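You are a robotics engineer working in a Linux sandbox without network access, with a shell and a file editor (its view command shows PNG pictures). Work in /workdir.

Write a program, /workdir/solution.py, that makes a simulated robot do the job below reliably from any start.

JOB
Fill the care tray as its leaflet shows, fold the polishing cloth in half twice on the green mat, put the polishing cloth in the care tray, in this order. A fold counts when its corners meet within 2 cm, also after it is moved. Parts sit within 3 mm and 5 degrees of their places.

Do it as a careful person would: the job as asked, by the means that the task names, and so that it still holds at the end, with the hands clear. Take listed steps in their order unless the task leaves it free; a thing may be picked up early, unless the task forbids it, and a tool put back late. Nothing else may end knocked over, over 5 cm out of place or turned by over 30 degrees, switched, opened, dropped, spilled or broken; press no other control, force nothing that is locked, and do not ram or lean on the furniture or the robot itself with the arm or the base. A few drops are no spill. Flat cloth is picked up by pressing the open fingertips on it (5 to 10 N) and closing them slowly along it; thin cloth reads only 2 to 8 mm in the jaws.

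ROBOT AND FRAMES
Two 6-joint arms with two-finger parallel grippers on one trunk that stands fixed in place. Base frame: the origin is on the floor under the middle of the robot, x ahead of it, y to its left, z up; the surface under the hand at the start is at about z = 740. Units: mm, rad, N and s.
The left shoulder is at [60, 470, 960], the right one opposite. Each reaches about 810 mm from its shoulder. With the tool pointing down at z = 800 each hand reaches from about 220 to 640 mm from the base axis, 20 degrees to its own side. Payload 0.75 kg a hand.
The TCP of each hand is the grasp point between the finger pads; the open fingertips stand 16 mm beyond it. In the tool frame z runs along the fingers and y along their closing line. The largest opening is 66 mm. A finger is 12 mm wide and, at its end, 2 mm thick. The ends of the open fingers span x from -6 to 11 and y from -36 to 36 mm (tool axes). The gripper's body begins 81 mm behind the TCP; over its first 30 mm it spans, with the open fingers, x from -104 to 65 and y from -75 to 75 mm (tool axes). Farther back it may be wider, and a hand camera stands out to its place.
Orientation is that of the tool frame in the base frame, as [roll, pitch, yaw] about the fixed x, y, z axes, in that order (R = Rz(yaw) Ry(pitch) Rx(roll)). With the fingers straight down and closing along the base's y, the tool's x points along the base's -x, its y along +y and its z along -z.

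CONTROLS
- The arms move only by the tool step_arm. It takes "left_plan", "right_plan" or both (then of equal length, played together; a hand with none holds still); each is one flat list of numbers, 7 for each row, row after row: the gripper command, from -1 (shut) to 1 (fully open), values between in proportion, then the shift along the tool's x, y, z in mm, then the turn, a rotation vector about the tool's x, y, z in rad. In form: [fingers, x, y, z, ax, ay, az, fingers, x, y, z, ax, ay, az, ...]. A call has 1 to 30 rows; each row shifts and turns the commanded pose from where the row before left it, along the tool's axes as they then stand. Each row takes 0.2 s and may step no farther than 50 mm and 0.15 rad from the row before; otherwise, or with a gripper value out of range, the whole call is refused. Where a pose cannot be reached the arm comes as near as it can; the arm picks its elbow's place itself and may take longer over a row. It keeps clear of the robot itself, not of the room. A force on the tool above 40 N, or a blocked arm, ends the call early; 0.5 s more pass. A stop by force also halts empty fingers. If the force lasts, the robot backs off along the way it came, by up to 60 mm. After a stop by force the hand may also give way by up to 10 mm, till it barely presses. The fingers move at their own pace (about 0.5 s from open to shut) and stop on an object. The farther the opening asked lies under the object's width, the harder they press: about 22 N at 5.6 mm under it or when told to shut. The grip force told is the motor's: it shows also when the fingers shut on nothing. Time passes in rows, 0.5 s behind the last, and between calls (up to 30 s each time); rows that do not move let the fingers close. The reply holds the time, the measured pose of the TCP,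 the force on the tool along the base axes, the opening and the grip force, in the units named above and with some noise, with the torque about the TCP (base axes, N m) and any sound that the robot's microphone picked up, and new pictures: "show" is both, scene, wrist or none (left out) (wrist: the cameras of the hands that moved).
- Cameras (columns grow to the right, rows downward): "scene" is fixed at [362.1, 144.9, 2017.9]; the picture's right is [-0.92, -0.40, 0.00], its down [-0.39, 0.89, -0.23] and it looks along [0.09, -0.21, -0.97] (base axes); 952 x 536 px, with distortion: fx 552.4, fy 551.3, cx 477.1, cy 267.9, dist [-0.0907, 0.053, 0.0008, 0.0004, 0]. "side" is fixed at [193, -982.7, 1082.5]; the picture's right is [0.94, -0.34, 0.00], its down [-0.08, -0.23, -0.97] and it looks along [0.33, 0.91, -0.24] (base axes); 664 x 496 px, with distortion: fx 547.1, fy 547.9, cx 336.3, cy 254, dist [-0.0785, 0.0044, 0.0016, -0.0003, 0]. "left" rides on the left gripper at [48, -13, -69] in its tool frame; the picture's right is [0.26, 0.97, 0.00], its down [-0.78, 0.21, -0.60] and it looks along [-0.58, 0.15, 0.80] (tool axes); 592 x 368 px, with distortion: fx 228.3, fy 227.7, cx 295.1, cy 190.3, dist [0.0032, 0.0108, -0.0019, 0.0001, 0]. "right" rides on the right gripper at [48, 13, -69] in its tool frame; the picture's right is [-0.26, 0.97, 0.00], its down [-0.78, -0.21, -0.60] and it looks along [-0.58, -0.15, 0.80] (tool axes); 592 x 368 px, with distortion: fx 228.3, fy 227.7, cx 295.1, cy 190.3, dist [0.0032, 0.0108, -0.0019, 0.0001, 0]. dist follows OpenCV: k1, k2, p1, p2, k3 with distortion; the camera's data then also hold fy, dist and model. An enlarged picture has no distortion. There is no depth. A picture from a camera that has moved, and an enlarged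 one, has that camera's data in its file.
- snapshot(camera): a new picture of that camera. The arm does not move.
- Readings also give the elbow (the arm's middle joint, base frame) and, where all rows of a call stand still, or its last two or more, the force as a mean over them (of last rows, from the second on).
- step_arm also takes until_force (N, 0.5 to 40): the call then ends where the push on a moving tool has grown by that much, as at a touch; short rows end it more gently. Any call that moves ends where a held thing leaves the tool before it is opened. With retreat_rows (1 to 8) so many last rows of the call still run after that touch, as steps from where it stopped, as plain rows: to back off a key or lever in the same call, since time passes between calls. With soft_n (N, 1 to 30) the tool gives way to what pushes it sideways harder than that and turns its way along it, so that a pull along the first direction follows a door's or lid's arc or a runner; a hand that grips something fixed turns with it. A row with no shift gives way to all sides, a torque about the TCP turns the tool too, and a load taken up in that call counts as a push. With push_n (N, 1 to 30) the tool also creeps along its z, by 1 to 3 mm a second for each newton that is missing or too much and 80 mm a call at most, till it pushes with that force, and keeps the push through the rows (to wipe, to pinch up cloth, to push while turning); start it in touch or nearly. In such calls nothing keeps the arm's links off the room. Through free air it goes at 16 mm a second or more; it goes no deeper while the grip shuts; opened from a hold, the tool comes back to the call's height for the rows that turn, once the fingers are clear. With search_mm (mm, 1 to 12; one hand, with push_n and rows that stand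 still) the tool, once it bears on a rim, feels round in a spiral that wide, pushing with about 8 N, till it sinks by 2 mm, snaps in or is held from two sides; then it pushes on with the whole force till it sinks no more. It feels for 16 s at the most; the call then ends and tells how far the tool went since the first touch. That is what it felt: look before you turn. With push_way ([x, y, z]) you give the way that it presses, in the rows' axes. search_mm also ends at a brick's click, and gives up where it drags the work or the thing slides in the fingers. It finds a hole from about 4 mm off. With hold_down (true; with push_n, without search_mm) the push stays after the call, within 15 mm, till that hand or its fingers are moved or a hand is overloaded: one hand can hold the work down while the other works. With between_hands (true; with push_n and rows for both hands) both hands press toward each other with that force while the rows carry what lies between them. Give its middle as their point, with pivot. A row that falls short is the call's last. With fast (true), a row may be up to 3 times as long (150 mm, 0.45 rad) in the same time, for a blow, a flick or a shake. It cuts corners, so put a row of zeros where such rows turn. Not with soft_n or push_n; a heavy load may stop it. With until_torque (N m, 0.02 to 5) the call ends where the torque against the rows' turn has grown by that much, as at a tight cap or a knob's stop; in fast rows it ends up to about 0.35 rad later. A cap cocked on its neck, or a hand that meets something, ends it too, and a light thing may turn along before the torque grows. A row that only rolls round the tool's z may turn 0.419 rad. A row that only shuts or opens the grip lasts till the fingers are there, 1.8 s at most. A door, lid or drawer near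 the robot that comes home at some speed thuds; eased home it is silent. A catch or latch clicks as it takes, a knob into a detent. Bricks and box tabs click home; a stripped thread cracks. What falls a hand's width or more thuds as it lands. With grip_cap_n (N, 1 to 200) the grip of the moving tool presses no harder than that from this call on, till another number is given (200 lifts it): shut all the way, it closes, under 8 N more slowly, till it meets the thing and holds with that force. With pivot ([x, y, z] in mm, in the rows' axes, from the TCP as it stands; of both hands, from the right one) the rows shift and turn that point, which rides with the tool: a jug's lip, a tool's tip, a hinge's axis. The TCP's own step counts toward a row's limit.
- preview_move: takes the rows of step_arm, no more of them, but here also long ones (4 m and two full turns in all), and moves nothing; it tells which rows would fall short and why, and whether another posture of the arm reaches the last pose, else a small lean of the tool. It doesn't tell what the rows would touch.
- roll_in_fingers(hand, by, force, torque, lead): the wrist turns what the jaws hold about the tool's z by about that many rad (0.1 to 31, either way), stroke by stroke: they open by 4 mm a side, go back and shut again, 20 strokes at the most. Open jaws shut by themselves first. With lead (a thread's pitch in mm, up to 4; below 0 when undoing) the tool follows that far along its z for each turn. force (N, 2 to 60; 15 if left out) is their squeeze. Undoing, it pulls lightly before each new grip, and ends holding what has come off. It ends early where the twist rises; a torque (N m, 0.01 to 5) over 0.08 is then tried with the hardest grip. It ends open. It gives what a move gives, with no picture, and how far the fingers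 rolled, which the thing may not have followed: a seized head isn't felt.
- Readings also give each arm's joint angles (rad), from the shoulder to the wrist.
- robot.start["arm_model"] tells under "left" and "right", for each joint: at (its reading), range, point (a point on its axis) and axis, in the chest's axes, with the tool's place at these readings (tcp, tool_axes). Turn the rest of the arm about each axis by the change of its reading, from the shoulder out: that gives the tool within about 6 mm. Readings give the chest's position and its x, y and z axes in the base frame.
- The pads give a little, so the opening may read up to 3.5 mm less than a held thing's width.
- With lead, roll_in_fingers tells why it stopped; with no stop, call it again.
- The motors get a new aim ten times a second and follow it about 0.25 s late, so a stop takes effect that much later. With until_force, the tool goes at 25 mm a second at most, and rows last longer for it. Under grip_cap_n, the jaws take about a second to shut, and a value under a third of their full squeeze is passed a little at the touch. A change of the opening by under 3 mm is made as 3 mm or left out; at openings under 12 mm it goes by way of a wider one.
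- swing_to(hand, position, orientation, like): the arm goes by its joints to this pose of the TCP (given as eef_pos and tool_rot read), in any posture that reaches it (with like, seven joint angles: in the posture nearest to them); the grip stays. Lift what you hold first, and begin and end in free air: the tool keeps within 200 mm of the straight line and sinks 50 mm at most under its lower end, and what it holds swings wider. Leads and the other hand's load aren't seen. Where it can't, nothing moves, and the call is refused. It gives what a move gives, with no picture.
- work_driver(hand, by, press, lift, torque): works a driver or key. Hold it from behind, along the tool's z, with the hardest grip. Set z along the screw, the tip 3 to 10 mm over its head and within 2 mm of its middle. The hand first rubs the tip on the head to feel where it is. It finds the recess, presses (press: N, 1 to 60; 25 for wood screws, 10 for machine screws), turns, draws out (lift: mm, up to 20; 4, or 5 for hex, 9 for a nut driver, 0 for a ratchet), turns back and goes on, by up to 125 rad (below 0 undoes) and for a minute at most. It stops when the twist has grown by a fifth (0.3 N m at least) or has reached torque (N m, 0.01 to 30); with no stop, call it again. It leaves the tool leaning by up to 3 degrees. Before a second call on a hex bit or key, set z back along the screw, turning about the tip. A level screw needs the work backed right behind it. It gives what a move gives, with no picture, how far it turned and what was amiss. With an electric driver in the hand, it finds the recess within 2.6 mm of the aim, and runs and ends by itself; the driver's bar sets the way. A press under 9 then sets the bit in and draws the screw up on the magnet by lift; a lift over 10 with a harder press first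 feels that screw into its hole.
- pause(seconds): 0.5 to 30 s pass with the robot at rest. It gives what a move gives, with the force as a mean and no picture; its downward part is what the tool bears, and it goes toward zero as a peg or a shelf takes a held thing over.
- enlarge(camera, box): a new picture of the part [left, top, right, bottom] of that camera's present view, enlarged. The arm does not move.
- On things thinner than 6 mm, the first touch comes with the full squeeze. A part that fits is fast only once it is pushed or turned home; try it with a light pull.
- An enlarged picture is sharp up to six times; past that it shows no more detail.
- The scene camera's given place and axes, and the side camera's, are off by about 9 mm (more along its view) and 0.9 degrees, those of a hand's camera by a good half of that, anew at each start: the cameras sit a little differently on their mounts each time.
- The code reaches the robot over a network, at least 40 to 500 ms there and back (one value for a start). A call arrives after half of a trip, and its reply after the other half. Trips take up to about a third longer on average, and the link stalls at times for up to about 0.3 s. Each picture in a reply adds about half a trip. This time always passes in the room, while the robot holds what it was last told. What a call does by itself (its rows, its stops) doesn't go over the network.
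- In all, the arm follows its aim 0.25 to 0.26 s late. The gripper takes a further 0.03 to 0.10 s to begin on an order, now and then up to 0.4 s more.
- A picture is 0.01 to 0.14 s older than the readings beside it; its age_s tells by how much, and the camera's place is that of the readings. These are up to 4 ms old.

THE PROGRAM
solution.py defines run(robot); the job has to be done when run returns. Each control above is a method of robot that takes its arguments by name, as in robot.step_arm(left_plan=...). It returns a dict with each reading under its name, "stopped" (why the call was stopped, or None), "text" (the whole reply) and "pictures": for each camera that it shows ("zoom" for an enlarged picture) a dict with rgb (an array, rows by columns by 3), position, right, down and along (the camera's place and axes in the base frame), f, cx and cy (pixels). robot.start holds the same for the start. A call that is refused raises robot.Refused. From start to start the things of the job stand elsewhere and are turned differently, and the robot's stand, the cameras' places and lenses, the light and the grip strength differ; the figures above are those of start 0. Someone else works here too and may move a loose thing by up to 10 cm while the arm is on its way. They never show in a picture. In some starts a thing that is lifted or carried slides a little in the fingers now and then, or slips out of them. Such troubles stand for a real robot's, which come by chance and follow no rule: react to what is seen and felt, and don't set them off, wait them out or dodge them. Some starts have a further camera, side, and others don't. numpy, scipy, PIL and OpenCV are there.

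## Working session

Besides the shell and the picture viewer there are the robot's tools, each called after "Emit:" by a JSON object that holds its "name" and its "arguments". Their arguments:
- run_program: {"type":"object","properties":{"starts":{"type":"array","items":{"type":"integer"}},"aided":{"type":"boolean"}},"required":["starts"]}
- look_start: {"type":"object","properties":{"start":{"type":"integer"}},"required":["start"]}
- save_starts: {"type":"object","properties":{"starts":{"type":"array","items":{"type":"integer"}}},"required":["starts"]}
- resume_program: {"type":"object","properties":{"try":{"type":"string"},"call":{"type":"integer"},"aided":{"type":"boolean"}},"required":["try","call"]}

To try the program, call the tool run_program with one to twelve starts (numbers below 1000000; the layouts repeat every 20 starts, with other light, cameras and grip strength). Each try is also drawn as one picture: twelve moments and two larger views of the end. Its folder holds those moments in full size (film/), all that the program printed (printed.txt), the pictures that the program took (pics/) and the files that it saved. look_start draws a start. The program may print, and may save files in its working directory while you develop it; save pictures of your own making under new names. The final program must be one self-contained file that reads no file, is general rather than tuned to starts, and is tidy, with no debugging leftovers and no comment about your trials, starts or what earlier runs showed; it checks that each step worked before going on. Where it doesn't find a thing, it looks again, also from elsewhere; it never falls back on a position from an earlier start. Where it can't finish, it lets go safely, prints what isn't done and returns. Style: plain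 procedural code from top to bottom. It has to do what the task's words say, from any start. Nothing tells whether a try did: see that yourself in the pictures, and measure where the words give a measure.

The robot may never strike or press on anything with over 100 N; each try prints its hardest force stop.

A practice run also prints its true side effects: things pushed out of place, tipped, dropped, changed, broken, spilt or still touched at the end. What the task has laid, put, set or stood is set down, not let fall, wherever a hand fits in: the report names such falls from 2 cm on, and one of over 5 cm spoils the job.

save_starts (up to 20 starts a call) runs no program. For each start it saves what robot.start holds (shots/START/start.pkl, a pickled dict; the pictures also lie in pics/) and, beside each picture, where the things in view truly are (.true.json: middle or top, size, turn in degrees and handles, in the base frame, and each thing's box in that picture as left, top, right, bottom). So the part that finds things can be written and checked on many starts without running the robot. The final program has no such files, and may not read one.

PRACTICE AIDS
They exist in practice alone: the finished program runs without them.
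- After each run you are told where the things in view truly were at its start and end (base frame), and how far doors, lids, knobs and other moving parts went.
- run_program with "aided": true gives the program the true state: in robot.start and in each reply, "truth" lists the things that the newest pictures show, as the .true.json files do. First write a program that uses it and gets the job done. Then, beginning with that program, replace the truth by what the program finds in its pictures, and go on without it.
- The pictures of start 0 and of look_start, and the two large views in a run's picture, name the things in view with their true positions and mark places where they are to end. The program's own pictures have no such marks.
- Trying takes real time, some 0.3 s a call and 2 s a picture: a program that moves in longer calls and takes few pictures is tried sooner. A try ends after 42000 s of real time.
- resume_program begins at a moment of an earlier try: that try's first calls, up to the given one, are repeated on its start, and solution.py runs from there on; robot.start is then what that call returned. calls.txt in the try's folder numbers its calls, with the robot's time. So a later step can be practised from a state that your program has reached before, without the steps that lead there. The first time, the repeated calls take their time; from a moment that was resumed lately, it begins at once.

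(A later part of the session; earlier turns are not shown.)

```bash
cd /workdir && cat s6_cloth.py
```

```text
# ---------------------------------------------------------------- seeing the cloth

def cloth_points(w, view, middle, half, step):
    """The points of a level grid that the cloth covers in this picture."""
    grid = ground_grid(middle, half, step, bench_z(w) + CLOTH_TOP)
    patch = ndimage.binary_opening(is_cloth(w, view, grid), np.ones((3, 3)))
    return grid[ndimage.binary_fill_holes(largest_patch(ndimage.binary_closing(patch, iterations=round(5 / step))))]


def cloth_outline(w, middle, half):
    """The cloth within this part of the bench: its corners (near left, near right, far right, far left) and points."""
    view = look(w, "scene", ground_grid(middle, half, 20, middle[2]).reshape(-1, 3))
    points = cloth_points(w, view, middle, half, 0.7)
    if len(points) < 3000:
        raise Setback("the cloth was not found")
    yaw = wrap(np.radians(cv2.minAreaRect(points[:, :2].astype(np.float32))[2]), np.pi / 2)
    corners = np.array([points[(points @ heading(yaw + np.radians(angle))).argmax()] for angle in (135, -135, -45, 45)])
    note('   cloth', carry(np.linalg.inv(mat_pose(w)), corners)[:, :2].round().astype(int).tolist(), 'area', round(len(points) * 0.49 / 100))
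    return corners, points


def see_cloth(w):
    """Find the whole cloth, with both hands out of the way."""
    for hand in HANDS:
        park(w, hand)
    points = cloth_points(w, look(w, "scene"), mat_pose(w)[:3, 3], (350, 600), 3)
    if len(points) < 300:
        raise Setback("the cloth was not found")
    return cloth_outline(w, (points.min(0) + points.max(0)) / 2, np.ptp(points, axis=0)[:2] / 2 + 25)


def cloth_shape(w, corners, points):
    """How far the work on the cloth has come, going by its outline."""
    share = len(points) * 0.7 ** 2 / CLOTH_SIZE ** 2
    width = np.linalg.norm(corners[[0, 2]] - corners[[1, 3]], axis=1).mean() / CLOTH_SIZE
    depth = np.linalg.norm(corners[[0, 2]] - corners[[3, 1]], axis=1).mean() / CLOTH_SIZE
    in_tray = carry(np.linalg.inv(tray_pose(w)), points)
    if share > 0.8:
        return "flat"
    if 0.4 < share < 0.6 and width > 0.88 and depth < 0.62:
        return "folded once"
    if 0.18 < share < 0.34 and max(width, depth) < 0.65:
        inside = (np.abs(in_tray[:, :2]) < np.add(TRAY_HALF, 3)).all(1) & (in_tray[:, 0] > INSERT_END - 10)
        return "in the tray" if inside.mean() > 0.97 else "folded twice"
    return "rumpled"


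def check_unmoved(w, points):
    """Make sure that no cloth shows outside the place where it was seen."""
    grid = ground_grid((points.min(0) + points.max(0)) / 2, np.ptp(points, axis=0)[:2] / 2 + 50, 2, points[0, 2])
    view = look(w, "scene", grid[::10, ::10].reshape(-1, 3))
    yellow = grid[ndimage.binary_opening(is_cloth(w, view, grid), np.ones((3, 3)))]
    outside = (cKDTree(points[::7]).query(yellow)[0] > 7).sum() * 2 ** 2
    note('   outside', outside)
    if outside > 600:
        raise Setback("the cloth has been moved")


def on_outline(points, spot, inward):
    """This spot, moved along `inward` onto the mat at the cloth's outermost edge."""
    near = points[np.abs((points - spot) @ np.cross(UP, inward)) < 10]
    return spot + inward * ((near - spot) @ inward).min() + UP * (MAT_TOP - CLOTH_TOP)


def leftward_of(w, corners):
    """The way across the twice folded cloth from its open side: as it was folded, unless it has been turned since."""
    seen = unit(corners[[0, 3]].mean(0) - corners[[1, 2]].mean(0))
    return w.leftward if seen @ w.leftward > 0.995 else seen


def open_corner(w, corners, points, inward):
    """A frame on the mat at the cloth's far right corner, with x pointing away along its right edge and y inward."""
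    far, near = np.cross(inward, UP), points[np.linalg.norm(points - corners[2], axis=1) < 45]
    place = far * (near @ far).max() + inward * (near @ inward).min() + UP * (bench_z(w) + MAT_TOP)
    return frame(place, np.c_[far, inward, UP])


def read_layers(w, view, corner):
    """Seen from outside, each layer's hem is a step from dark to bright, and the top layer's is the innermost.

    Returns the top layer's corner, and how far inward the next hem lies, both from the outermost corner."""
    local = ground_grid((-18, 20), (32, 36), 0.25, 5)
    xs, ys, grid = local[:, 0, 0], local[0, :, 1], carry(corner, local)
    cloth = largest_patch(ndimage.binary_opening(is_cloth(w, view, grid), iterations=4))
    shade = np.nan_to_num(colours_at(view, grid)[..., :2].mean(-1))
    sharp, soft = (ndimage.gaussian_filter(shade, (4, width), order=(0, 1)) for width in (1.6, 8))
    labels, _ = ndimage.label((sharp - soft > 0.01) & ndimage.binary_dilation(cloth, iterations=5))
    lengths = np.array([0] + [np.ptp(xs[rows]) for rows, _ in ndimage.find_objects(labels)])
    hems = lengths[labels] > 12
    innermost = np.where(hems, ys, -99).max(1)
    end = np.argmax(np.r_[(np.diff(innermost) < -2) & (xs[1:] > -30), True]) - 4
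    if innermost[end] == -99 or cloth[-1].any() or cloth[:, 0].any():
        raise Setback("the cloth's corner is not where it was")
    outermost = np.array([xs[cloth.any(1)].max(), ys[cloth[xs > -25].any(0)].min()])
    second = ys[hems[end - 20] & (ys < innermost[end - 20] - 3.5)].max(initial=outermost[1])
    return (xs[end], innermost[end] - 2.7) - outermost, max(0, second - 1.5 - outermost[1])


# ---------------------------------------------------------------- gripping the cloth

def can_follow(w, hand, poses, gap):
    """Whether the arm can pass through these poses with the hand's body clear of everything."""
    points = hand_points(gap)
    body = points[points[:, 2] < -20]
    steps = [(start, difference(end, start)) for start, end in zip(poses, poses[1:])]
    way = [nudged(start, step * share) for start, step in steps
           for share in np.linspace(0, 1, 2 + int(np.linalg.norm(step[:3]) / 15))]
    return (within_reach(w, hand, poses[0]) and all(reach_to_spare(w, hand, pose, True) > 12 for pose in way)
            and all(room_around(w, carry(pose, body)) > 7 for pose in way[::2]))


def pressing(w, hand, force):
    """The options for pressing down, and a little toward the shoulder, or the soft arm would skid outward."""
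    pose = true_pose(w, hand)
    way = unit(-UP - 0.45 * heading(bearing(pose[:3, 3] - w.arms[hand].shoulder))) @ pose[:3, :3]
    return dict(push_n=force, push_way=[float(value) for value in way])


def hover(w, hand, pose, opening):
    w.arms[hand].gap, above = opening, shifted(pose, UP * 18)
    if np.linalg.norm(difference(above, true_pose(w, hand))[:3]) > 8:
        travel(w, hand, above)


def land(w, hand, pose):
    """Bring the hovering fingertips down on this pose till they touch, and again if they are off it."""
    aim = pose
    for attempt in range(4):
        if attempt:
            glide(w, {hand: [shifted(true_pose(w, hand), UP * 35), shifted(aim, UP * 18)]}, 8)
        glide(w, {hand: [shifted(aim, UP * 7)]}, 4)
        glide(w, {hand: [shifted(aim, -UP * 5)]}, 3, until_force=4)
        miss = (true_pose(w, hand) - pose)[:3, 3] * [1, 1, 0]
        note('   land', hand, (miss @ pose[:3, :2]).round(1))
        if (np.abs(miss @ pose[:3, :2]) < (3.5, 2.2)).all():
            return
        aim = shifted(aim, -0.6 * miss)


def shut_on_cloth(w, hand, thinnest, thickest, force):
    """Ease the push, so that the fingers can slide, and shut them fully. Returns whether they hold the cloth."""
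    arm = w.arms[hand]
    note('   closed', w.reading[hand + "_finger_gap"], round(w.reading[hand + '_finger_force']))
    waiting = w.reading[hand + "_finger_gap"] * (w.reading[hand + "_finger_force"] < 5)
    set_gap(w, {hand: [waiting] * 3 + [0, 0]}, **pressing(w, hand, force))
    if w.reading[hand + "_finger_force"] < 15 or w.reading[hand + "_finger_gap"] > thickest:
        note('   weak', w.reading[hand + "_finger_gap"], w.reading[hand + "_finger_force"])
        set_gap(w, {hand: [w.reading[hand + "_finger_gap"] + 4.5, 0, 0]})
    note('   shut', w.reading[hand + "_finger_gap"], round(w.reading[hand + '_finger_force']))
    if not thinnest < w.reading[hand + "_finger_gap"] < thickest:
        set_gap(w, {hand: [30, 30]})
        return False
    arm.load, arm.trail = w.reading[hand + "_finger_gap"], [true_pose(w, hand)]
    return True


def pinch(w, hand, pose):
    """Press the open fingertips on flat cloth and close them slowly along it."""
    for opening in PINCH_OPENINGS:
        hover(w, hand, pose, opening)
        land(w, hand, pose)
        gaps = [*closing(opening, 10.5), 0, 0]
        play(w, {hand: [true_pose(w, hand)] * len(gaps)}, {hand: gaps}, **pressing(w, hand, 9.0))
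        if shut_on_cloth(w, hand, 1.2, 5.5, 1.0):
            return
    raise Setback(f"the {hand} hand did not get the cloth")


def fingertips(w, hand, inward):
    """The outer and the inner fingertip."""
    tips = carry(true_pose(w, hand), [(0, side * w.reading[hand + "_finger_gap"] / 2, 0) for side in (1, -1)])
    return tips[np.argsort(tips @ inward)]


def rocked(pin, inward, axes, gap, climb):
    """The pose with the inner fingertip at `pin`, and by `climb` higher than the outer one."""
    tilt = turn(np.cross(inward, UP) * np.arcsin(climb / gap))
    return frame(pin - tilt @ inward * gap / 2, tilt @ axes)


def closing(first, last):
    """Openings from the first to the last, in steps that the gripper does not leave out."""
    return np.linspace(first, last, 1 + int((first - last) / 3.3))


def rock(w, hand, inward, floor, steps, force, shut=False):
    """While pressing, close toward the inner fingertip, with the outer one at the height `floor`.

    A step gives the opening, how much higher the inner tip is, and how far it is aimed inward.
    Returns the height at which the outer tip ends."""
    outer, inner = fingertips(w, hand, inward)
    level = turn(np.cross(UP, inward) * np.arcsin(unit(inner - outer)[2])) @ true_pose(w, hand)[:3, :3]
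    track = [rocked(np.r_[inner[:2], floor + climb] + inward * ahead, inward, level, gap, climb)
             for gap, climb, ahead in steps]
    gaps = [gap for gap, _, _ in steps]
    if shut:
        track, gaps = track + track[-1:] * 2, gaps + [0, 0]
    play(w, {hand: track}, {hand: gaps}, **pressing(w, hand, force))
    return fingertips(w, hand, inward)[0, 2]


def scoop_pose(edge, inward, axes, layers, opening):
    """The pose in which a scoop at this point of the lowest layer's edge begins, with the inner fingertip down."""
    pin = edge + inward * (SCOOP_DEPTHS[layers] + 3.5) + UP * LAYER * layers
    return rocked(pin, inward, axes, opening, LAYER * layers - 2.5)


def scoop(w, hand, points, edge, inward, axes, layers, opening):
    """Take all layers at their edge, and lift it a little.

    The inner fingertip feels how thick they are. The outer one slides along the mat up to them.
    Then the inner one pins them, so that they rise into a ridge, and comes off before the fingers shut on that."""
    hover(w, hand, scoop_pose(edge, inward, axes, layers, opening), opening)
    check_unmoved(w, points)
    land(w, hand, scoop_pose(edge, inward, axes, layers, opening))
    _where = lambda tag: note('  ', tag, ((fingertips(w, hand, inward) - edge) @ inward).round(1), (fingertips(w, hand, inward)[:, 2] - bench_z(w) - MAT_TOP).round(1), w.reading[hand + '_force'][2]) or _close(w, hand)
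    set_gap(w, {hand: [opening] * 5}, **pressing(w, hand, 3.5))
    _where('felt')
    top, thick, clear, depth = fingertips(w, hand, inward)[1, 2], LAYER * layers, 6.0, SCOOP_DEPTHS[layers]
    floor = rock(w, hand, inward, top - thick, [(gap, clear, 0) for gap in [*closing(opening, depth), depth]], 3.5)
    thick, slack = np.clip(top - floor, 0.6 * thick, 1.6 * thick), 0.3 * layers - 0.8
    _where(f'jog {top - floor:.1f}')
    lack = np.clip(depth - (fingertips(w, hand, inward)[1] - edge) @ inward, -5, 4)
    lack *= abs(lack) > 1.5 and layers == 4
    gaps = [depth + 2 * lack] * 2 + list(closing(depth + 2 * lack, 14.6)) + [14.6]
    climbs = thick + np.interp(gaps, (14.6, 18, 25), (2.5, 0.9 + slack, slack))
    aims = lack + np.clip(1.5 * np.arange(len(gaps)) - 3, 0, {2: 0.5, 4: 3}[layers])
    rock(w, hand, inward, floor, [(gaps[0], clear, lack), *zip(gaps, climbs, aims)], 9.0, shut=layers == 2)
    _where('swept')
    thinnest, push = {2: (1.2, 2.5), 4: (3.25, 1.0)}[layers]
    if not shut_on_cloth(w, hand, thinnest, 8.6, push):
        raise Setback(f"the {hand} hand did not get the cloth")
    _close(w, hand)
    glide(w, {hand: [shifted(true_pose(w, hand), UP * 15 + inward * 4)]}, 8)
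    note('   lifted', w.reading[hand + '_finger_gap'], round(w.reading[hand + '_finger_force']))
    if w.reading[hand + "_finger_gap"] < thinnest:
        raise Setback(f"a layer of the cloth slid out of the {hand} hand")


def release(w, paths, opening):
    """Open the fingers only a little, so that the layers stay, and take them away through these poses."""
    set_gap(w, {hand: np.linspace(opening / 2.7, opening, 4) for hand in paths})
    glide(w, paths, 12)


def put_cloth_back(w):
    """Each hand that still holds the cloth goes back the way that it came, and lets go."""
    holders = [hand for hand in HANDS if w.arms[hand].load and not w.arms[hand].holds]
    if holders:
        trails = {hand: w.arms[hand].trail for hand in holders}
        count = min(len(trail) for trail in trails.values())
        ways = {hand: trail[::-1][:count - 1] + [shifted(trail[0], UP * 5)] for hand, trail in trails.items()}
        try:
            glide(w, ways, 12)
        finally:
            release(w, {hand: [true_pose(w, hand) @ frame(UP * -40)] for hand in holders}, 26)


# ---------------------------------------------------------------- folding

def first_way(w, hand, grip, half, offset):
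    """The price of the least leaning poses by which a hand takes its end of the middle line to the front, and these."""
    side = SIDE[hand]
    for price, first, last in sorted((abs(first - 20) + abs(last - 20) + abs(first - last), first, last)
                                     for first in range(16, 45, 4) for last in range(4, 29, 4)):
        poses = [grip @ frame(0, turn([0, -np.radians(first), 0]))]
        for x, z, tilt, slack in FIRST_FOLD:
            lean = np.radians(np.interp(x, (-60, 10), (last, first)))
            axes = turn([0, -np.radians(tilt), 0]) @ hand_axes(-side * np.pi / 2, lean)
            poses.append(mat_pose(w) @ frame(offset + (x, side * (half - slack), z), axes))
        poses.insert(-1, poses[-2] @ frame(UP * -35))
        if can_follow(w, hand, poses, 30):
            return price, poses
    return np.inf, None


def plan_first_fold(w, corners):
    """Each hand's poses for the first fold, placed so that the later steps are within reach too."""
    middles = {"left": corners[[0, 3]].mean(0), "right": corners[[1, 2]].mean(0)}
    across, leftward = unit(middles["left"] - middles["right"]), mat_pose(w)[:3, 1]
    size = np.linalg.norm(corners[[0, 1]] - corners[[3, 2]], axis=1).mean()
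    grips = {hand: frame(middles[hand] - side * PINCH_INSET * across, hand_axes(bearing(-side * across)))
             for hand, side in SIDE.items()}
    best = (np.inf, None)
    for shift in (10, 20, 0, -10, -20):
        offset = np.array([max(-10, NEAREST_CREASE - w.state[0] - FIRST_FOLD[-2][0]), shift, 0])
        middle = carry(mat_pose(w), offset + (FIRST_FOLD[-2][0] + 56, 0, MAT_TOP))
        later = second_way(w, middle + leftward * CLOTH_SIZE / 2, -leftward, CLOTH_SIZE)[0]
        later += 2 * np.degrees(stowing_way(w, middle - leftward * CLOTH_SIZE / 2, leftward, 0, SCOOP_OPENING)[0])
        if later < best[0]:
            ways = {hand: first_way(w, hand, grips[hand], size / 2 - PINCH_INSET + 5, offset) for hand in HANDS}
            price = later + sum(price for price, _ in ways.values()) + abs(shift - 14) / 2
            note('   plan', offset, round(later, 1), [price for price, _ in ways.values()])
            best = min(best, (price, {hand: poses for hand, (_, poses) in ways.items()}), key=lambda plan: plan[0])
    if best[1] is None:
        raise Stuck("the cloth is out of reach")
    return best[1]


def fold_first(w, corners, points):
    """Pinch both ends of the middle line, lift till the halves hang together, and lay them down toward the robot."""
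    ways = plan_first_fold(w, corners)
    for hand in HANDS:
        hover(w, hand, ways[hand][0], PINCH_OPENINGS[0])
    check_unmoved(w, points)
    for hand in HANDS:
        pinch(w, hand, ways[hand][0])
    glide(w, {hand: [shifted(true_pose(w, hand), UP * 90), ways[hand][1]] for hand in HANDS}, 15)
    note('   hang', np.linalg.norm((true_pose(w, 'left') - true_pose(w, 'right'))[:3, 3]).round(1), [w.reading[h + k] for h in HANDS for k in ('_finger_gap', '_finger_force')])
    _hang(w)
    glide(w, {hand: ways[hand][1:6] for hand in HANDS}, 12)
    glide(w, {hand: ways[hand][6:7] for hand in HANDS})
    release(w, {hand: [true_pose(w, hand) @ frame(UP * -35), ways[hand][-1]] for hand in HANDS}, 22)


def folding_poses(goal, inward, lean, tilt):
    """Poses that carry the gripped edge over to the point `goal` of the other one. The last two unroll the hem."""
    steps = [(243, 40, 0.15), (203, 78, 0.35), (153, 105, 0.55), (100, 72, 0.8), (50, 18, 1), (29, 38, 1), (14, 53, 1)]
    yaw = bearing(inward) + np.pi / 2
    return [frame(goal - back * inward + UP * z, hand_axes(yaw, *np.radians([lean, -tilt * share])))
            for back, z, share in steps]


def second_way(w, edge, inward, length):
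    """The best way to fold this edge of the strip over: price, hand, lean, tilt, and how far to pull it back first."""
    choices = [("left", tilt, pull) for tilt in range(0, 37, 6) for pull in (0, 30, 60, 90)]
    choices += [("right", tilt, 0) for tilt in (-12, 0, 12)]
    ways = [(1.5 * lean + abs(tilt + 12) + pull / 10, hand, lean, tilt, pull)
            for lean in range(0, 31, 6) for hand, tilt, pull in choices]
    for price, hand, lean, tilt, pull in sorted(ways):
        axes, goal = hand_axes(bearing(inward) + np.pi / 2, np.radians(lean)), edge + (length - pull) * inward
        first = scoop_pose(edge, inward, axes, 2, SCOOP_OPENING)
        last = rocked(edge + inward * 40, inward, axes, 14.6, 4.5)
        swept = carry(frame(edge - inward * pull + UP * 10, first[:3, :3]), [(x, 0, 0) for x in range(-80, 81, 20)])
        if pull and not (within_reach(w, "right", frame(goal, hand_axes(0.0))) and room_around(w, swept) > 10):
            continue
        if can_follow(w, hand, [first, last] + folding_poses(goal, inward, lean, tilt), 50):
            return price, hand, lean, tilt, pull
    return np.inf, None, 0, 0, 0


def fold_second(w, corners, points):
    """Scoop up the middle of the left edge, both layers, and carry it over to the right one."""
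    inward = unit(corners[2] - corners[3])
    edge = on_outline(points, corners[[0, 3]].mean(0), inward)
    goal = on_outline(points, corners[[1, 2]].mean(0), -inward)
    _, hand, lean, tilt, pull = second_way(w, edge, inward, (goal - edge) @ inward)
    if hand is None:
        raise Stuck("the folded cloth is out of reach")
    note('fold 2:', hand, 'lean', lean, 'tilt', tilt, 'pull', pull, 'length', round((goal - edge) @ inward))
    scoop(w, hand, points, edge, inward, hand_axes(bearing(inward) + np.pi / 2, np.radians(lean)), 2, SCOOP_OPENING)
    thin = w.reading[hand + "_finger_gap"] < 3.6
    if thin and not w.scooped_again:
        w.scooped_again = True
        raise Setback(f"the {hand} hand may hold only the upper layer")
    aside = (true_pose(w, hand)[:3, 3] - edge) @ np.cross(UP, inward)
    if pull:
        glide(w, {hand: [shifted(true_pose(w, hand), -inward * pull - UP * 3)]}, 10)
        corners, points = cloth_outline(w, goal - inward * (pull + 40), (100, 90))
        inward = unit((corners[[1, 2]].mean(0) + aside * np.cross(UP, inward) - true_pose(w, hand)[:3, 3]) * [1, 1, 0])
        before = goal  # DEV
        goal = on_outline(points, corners[[1, 2]].mean(0), -inward)
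        note('   pulled', (goal - before).round(), 'yaw', np.degrees(bearing(inward)).round(1), 'taut', ((goal - true_pose(w, hand)[:3, 3]) @ inward).round(1)); _judge(w, 'FOLD1')
    w.lower_edge, w.leftward, w.overhang = goal, -inward, None
    poses = folding_poses(goal + aside * np.cross(UP, inward) - 10 * thin * inward, inward, lean, tilt)
    glide(w, {hand: poses[:-2]}, 12)
    note('   laid', (true_pose(w, hand) - poses[-3])[:3, 3].round(), w.reading[hand + '_finger_gap'])
    set_gap(w, {hand: np.linspace(12, 32, 4)})
    glide(w, {hand: poses[-2:]}, 12)


def leaning_to_reach(w, base, spot, yaw):
    """The least leaning pose in which the right hand reaches this spot of the frame `base`."""
    for lean in np.radians(np.arange(0, 43, 6)):
        pose = base @ frame(spot, hand_axes(yaw, lean))
        if can_follow(w, "right", [pose, shifted(pose, UP * 30)], w.arms["right"].gap):
            return pose
    raise Setback("the cloth's corner is out of reach")


def drag(w, spot, shift, corner):
    """Slide the upper layers over the lower ones, under the shut fingertips of the right hand."""
    hand = "right"
    w.arms[hand].gap = 0.0
    pose = leaning_to_reach(w, corner, spot, 0)
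    travel(w, hand, shifted(pose, UP * 22))
    glide(w, {hand: [shifted(pose, UP * 14)]}, 4)
    glide(w, {hand: [pose]}, 3, until_force=3)
    first = true_pose(w, hand)  # DEV
    goal, stroke = true_pose(w, hand)[:3, 3] + shift, shift + 4 * unit(shift) + 2 * corner[:3, 0]
    for _ in range(3):
        glide(w, {hand: [shifted(true_pose(w, hand), stroke)]}, 3, **pressing(w, hand, 2.0))
        note('   drawn', (shift @ corner[:3, :2]).round(), ((true_pose(w, hand) - first)[:3, 3] @ corner[:3, :3]).round(1), 'z', round(first[2, 3] - corner[2, 3], 1))
        stroke = (goal - true_pose(w, hand)[:3, 3]) * [1, 1, 0]
        if stroke @ unit(shift) < 2.5:
            break
    glide(w, {hand: [shifted(true_pose(w, hand), UP * 30)]}, 8)


def square_cloth(w):
    """Look at the four corners from close by. If they lie apart, slide the upper two toward the lower two."""
    corners, points = see_cloth(w)
    if w.overhang is None:
        unmoved = np.linalg.norm(w.lower_edge + 75 * w.leftward - corners.mean(0)) < 25
        outermost = on_outline(points, w.lower_edge, w.leftward) if unmoved else w.lower_edge
        w.overhang = np.clip((w.lower_edge - outermost) @ w.leftward, -3, 30)
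    for enough in (13, 16, 18, 20, np.inf):
        corner = open_corner(w, corners, points, leftward_of(w, corners))
        if enough > 13: _judge(w, f'FOLD2 sq{enough}')  # DEV
        w.arms["right"].gap = OPEN
        travel(w, "right", leaning_to_reach(w, corner, (-22, 15, 50), np.pi / 2))
        view = look(w, "right", carry(corner, [(x, y, z) for x in (-60, 14) for y in (-16, 56) for z in (0, 12)]))
        _keep_corner(w, view, corner, enough)
        top, second = read_layers(w, view, corner)
        short, beyond = top[1] - max(0, w.overhang), max(0, w.overhang) - second
        apart = np.hypot(top[0], max(short, beyond + 4))
        shift = np.array([max(0, -8 - top[0]), min(1 + (beyond - short) / 2, np.inf if beyond > 12 else 0), 0])
        note('   layers', top, round(second, 1), 'overhang', round(w.overhang, 1), 'shift', shift[:2].round(), 'apart', round(apart, 1))
        if apart < enough or np.linalg.norm(shift) < 3.5:
            break
        drag(w, (top[0] - 28, top[1] + 25, 0), corner[:3, :3] @ shift, corner)
        w.overhang -= max(0, shift[1])
        corners, points = see_cloth(w)
    if apart > 20:
        print("The cloth's corners could not be brought within 2 cm of each other.")


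def stowing_way(w, edge, inward, aside, opening):
    """The least lean with which the right hand can take the folded cloth to the bay, and its poses."""
    yaw = bearing(inward) - np.pi / 2
    lifts = [(45, 45, 12), (65, 100, 15), (60, 160, 15)]
    steps = [(55, 160, 15), (58, 112, 17), (26, 80, 20), (-12, 56, 22), (-46, 38, 22)]
    for lean in np.radians([0, 6, 12, 18, 24, 30, 38]):
        poses = [scoop_pose(edge, inward, hand_axes(yaw, lean), 4, opening)]
        poses += [frame(edge + along * inward + UP * z, hand_axes(yaw, lean, np.radians(tilt)))
                  for along, z, tilt in lifts]
        poses += [tray_pose(w) @ frame((BAY_MIDDLE + aside, y, TRAY_FLOOR + z), hand_axes(0, lean, np.radians(tilt)))
                  for y, z, tilt in steps]
        if can_follow(w, "right", poses[:4], opening) and can_follow(w, "right", poses[3:], 32):
            return lean, poses
    return np.inf, None


def stow_cloth(w, corners, points):
    """Scoop up all four layers at their open side, let them hang over the bay and lay them down in it."""
    hand, inward = "right", leftward_of(w, corners)
    edge = on_outline(points, corners[[1, 2]].mean(0) + np.cross(inward, UP), inward) + w.overhang * inward
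    opening, aside = min(OPEN, SCOOP_OPENING + max(0, w.overhang - 3)), (edge - corners.mean(0)) @ np.cross(inward, UP)
    see_tray(w)
    lean, poses = stowing_way(w, edge, inward, aside, opening)
    if poses is None:
        raise Stuck("the folded cloth is out of reach")
    note('carry: lean', np.degrees(lean).round(), 'overhang', round(w.overhang, 1))
    planned = tray_pose(w)
    scoop(w, hand, points, edge, inward, hand_axes(bearing(inward) - np.pi / 2, lean), 4, opening)
    glide(w, {hand: poses[1:4]}, 15)
    track_tray(w)
    note('   tray', difference(tray_pose(w), planned)[[0, 1, 5]] * [1, 1, 57])
    poses = [tray_pose(w) @ np.linalg.inv(planned) @ pose for pose in poses]
    glide(w, {hand: poses[4:5]}, 15)
    note('   over', w.reading[hand + '_finger_gap'])
    glide(w, {hand: poses[5:]}, 10)
    release(w, {hand: [true_pose(w, hand) @ frame(UP * -60)]}, 32)


def change_cloth(w, work, before, after):
    """Do this work on the cloth, if it has the shape for it, and see what has come of it."""
    corners, points = see_cloth(w)
    if cloth_shape(w, corners, points) == before:
        try:
            work(w, corners, points)
        finally:
            put_cloth_back(w)
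        corners, points = see_cloth(w)
    shape = cloth_shape(w, corners, points)
    _judge(w, {'folded once': 'FOLD1', 'folded twice': 'FOLD2', 'in the tray': 'BAY'}[after])
    if shape == before:
        raise Setback(f"the cloth is still {before}")
    if shape != after:
        raise Stuck(f"the cloth is {shape} instead of {after}")
```

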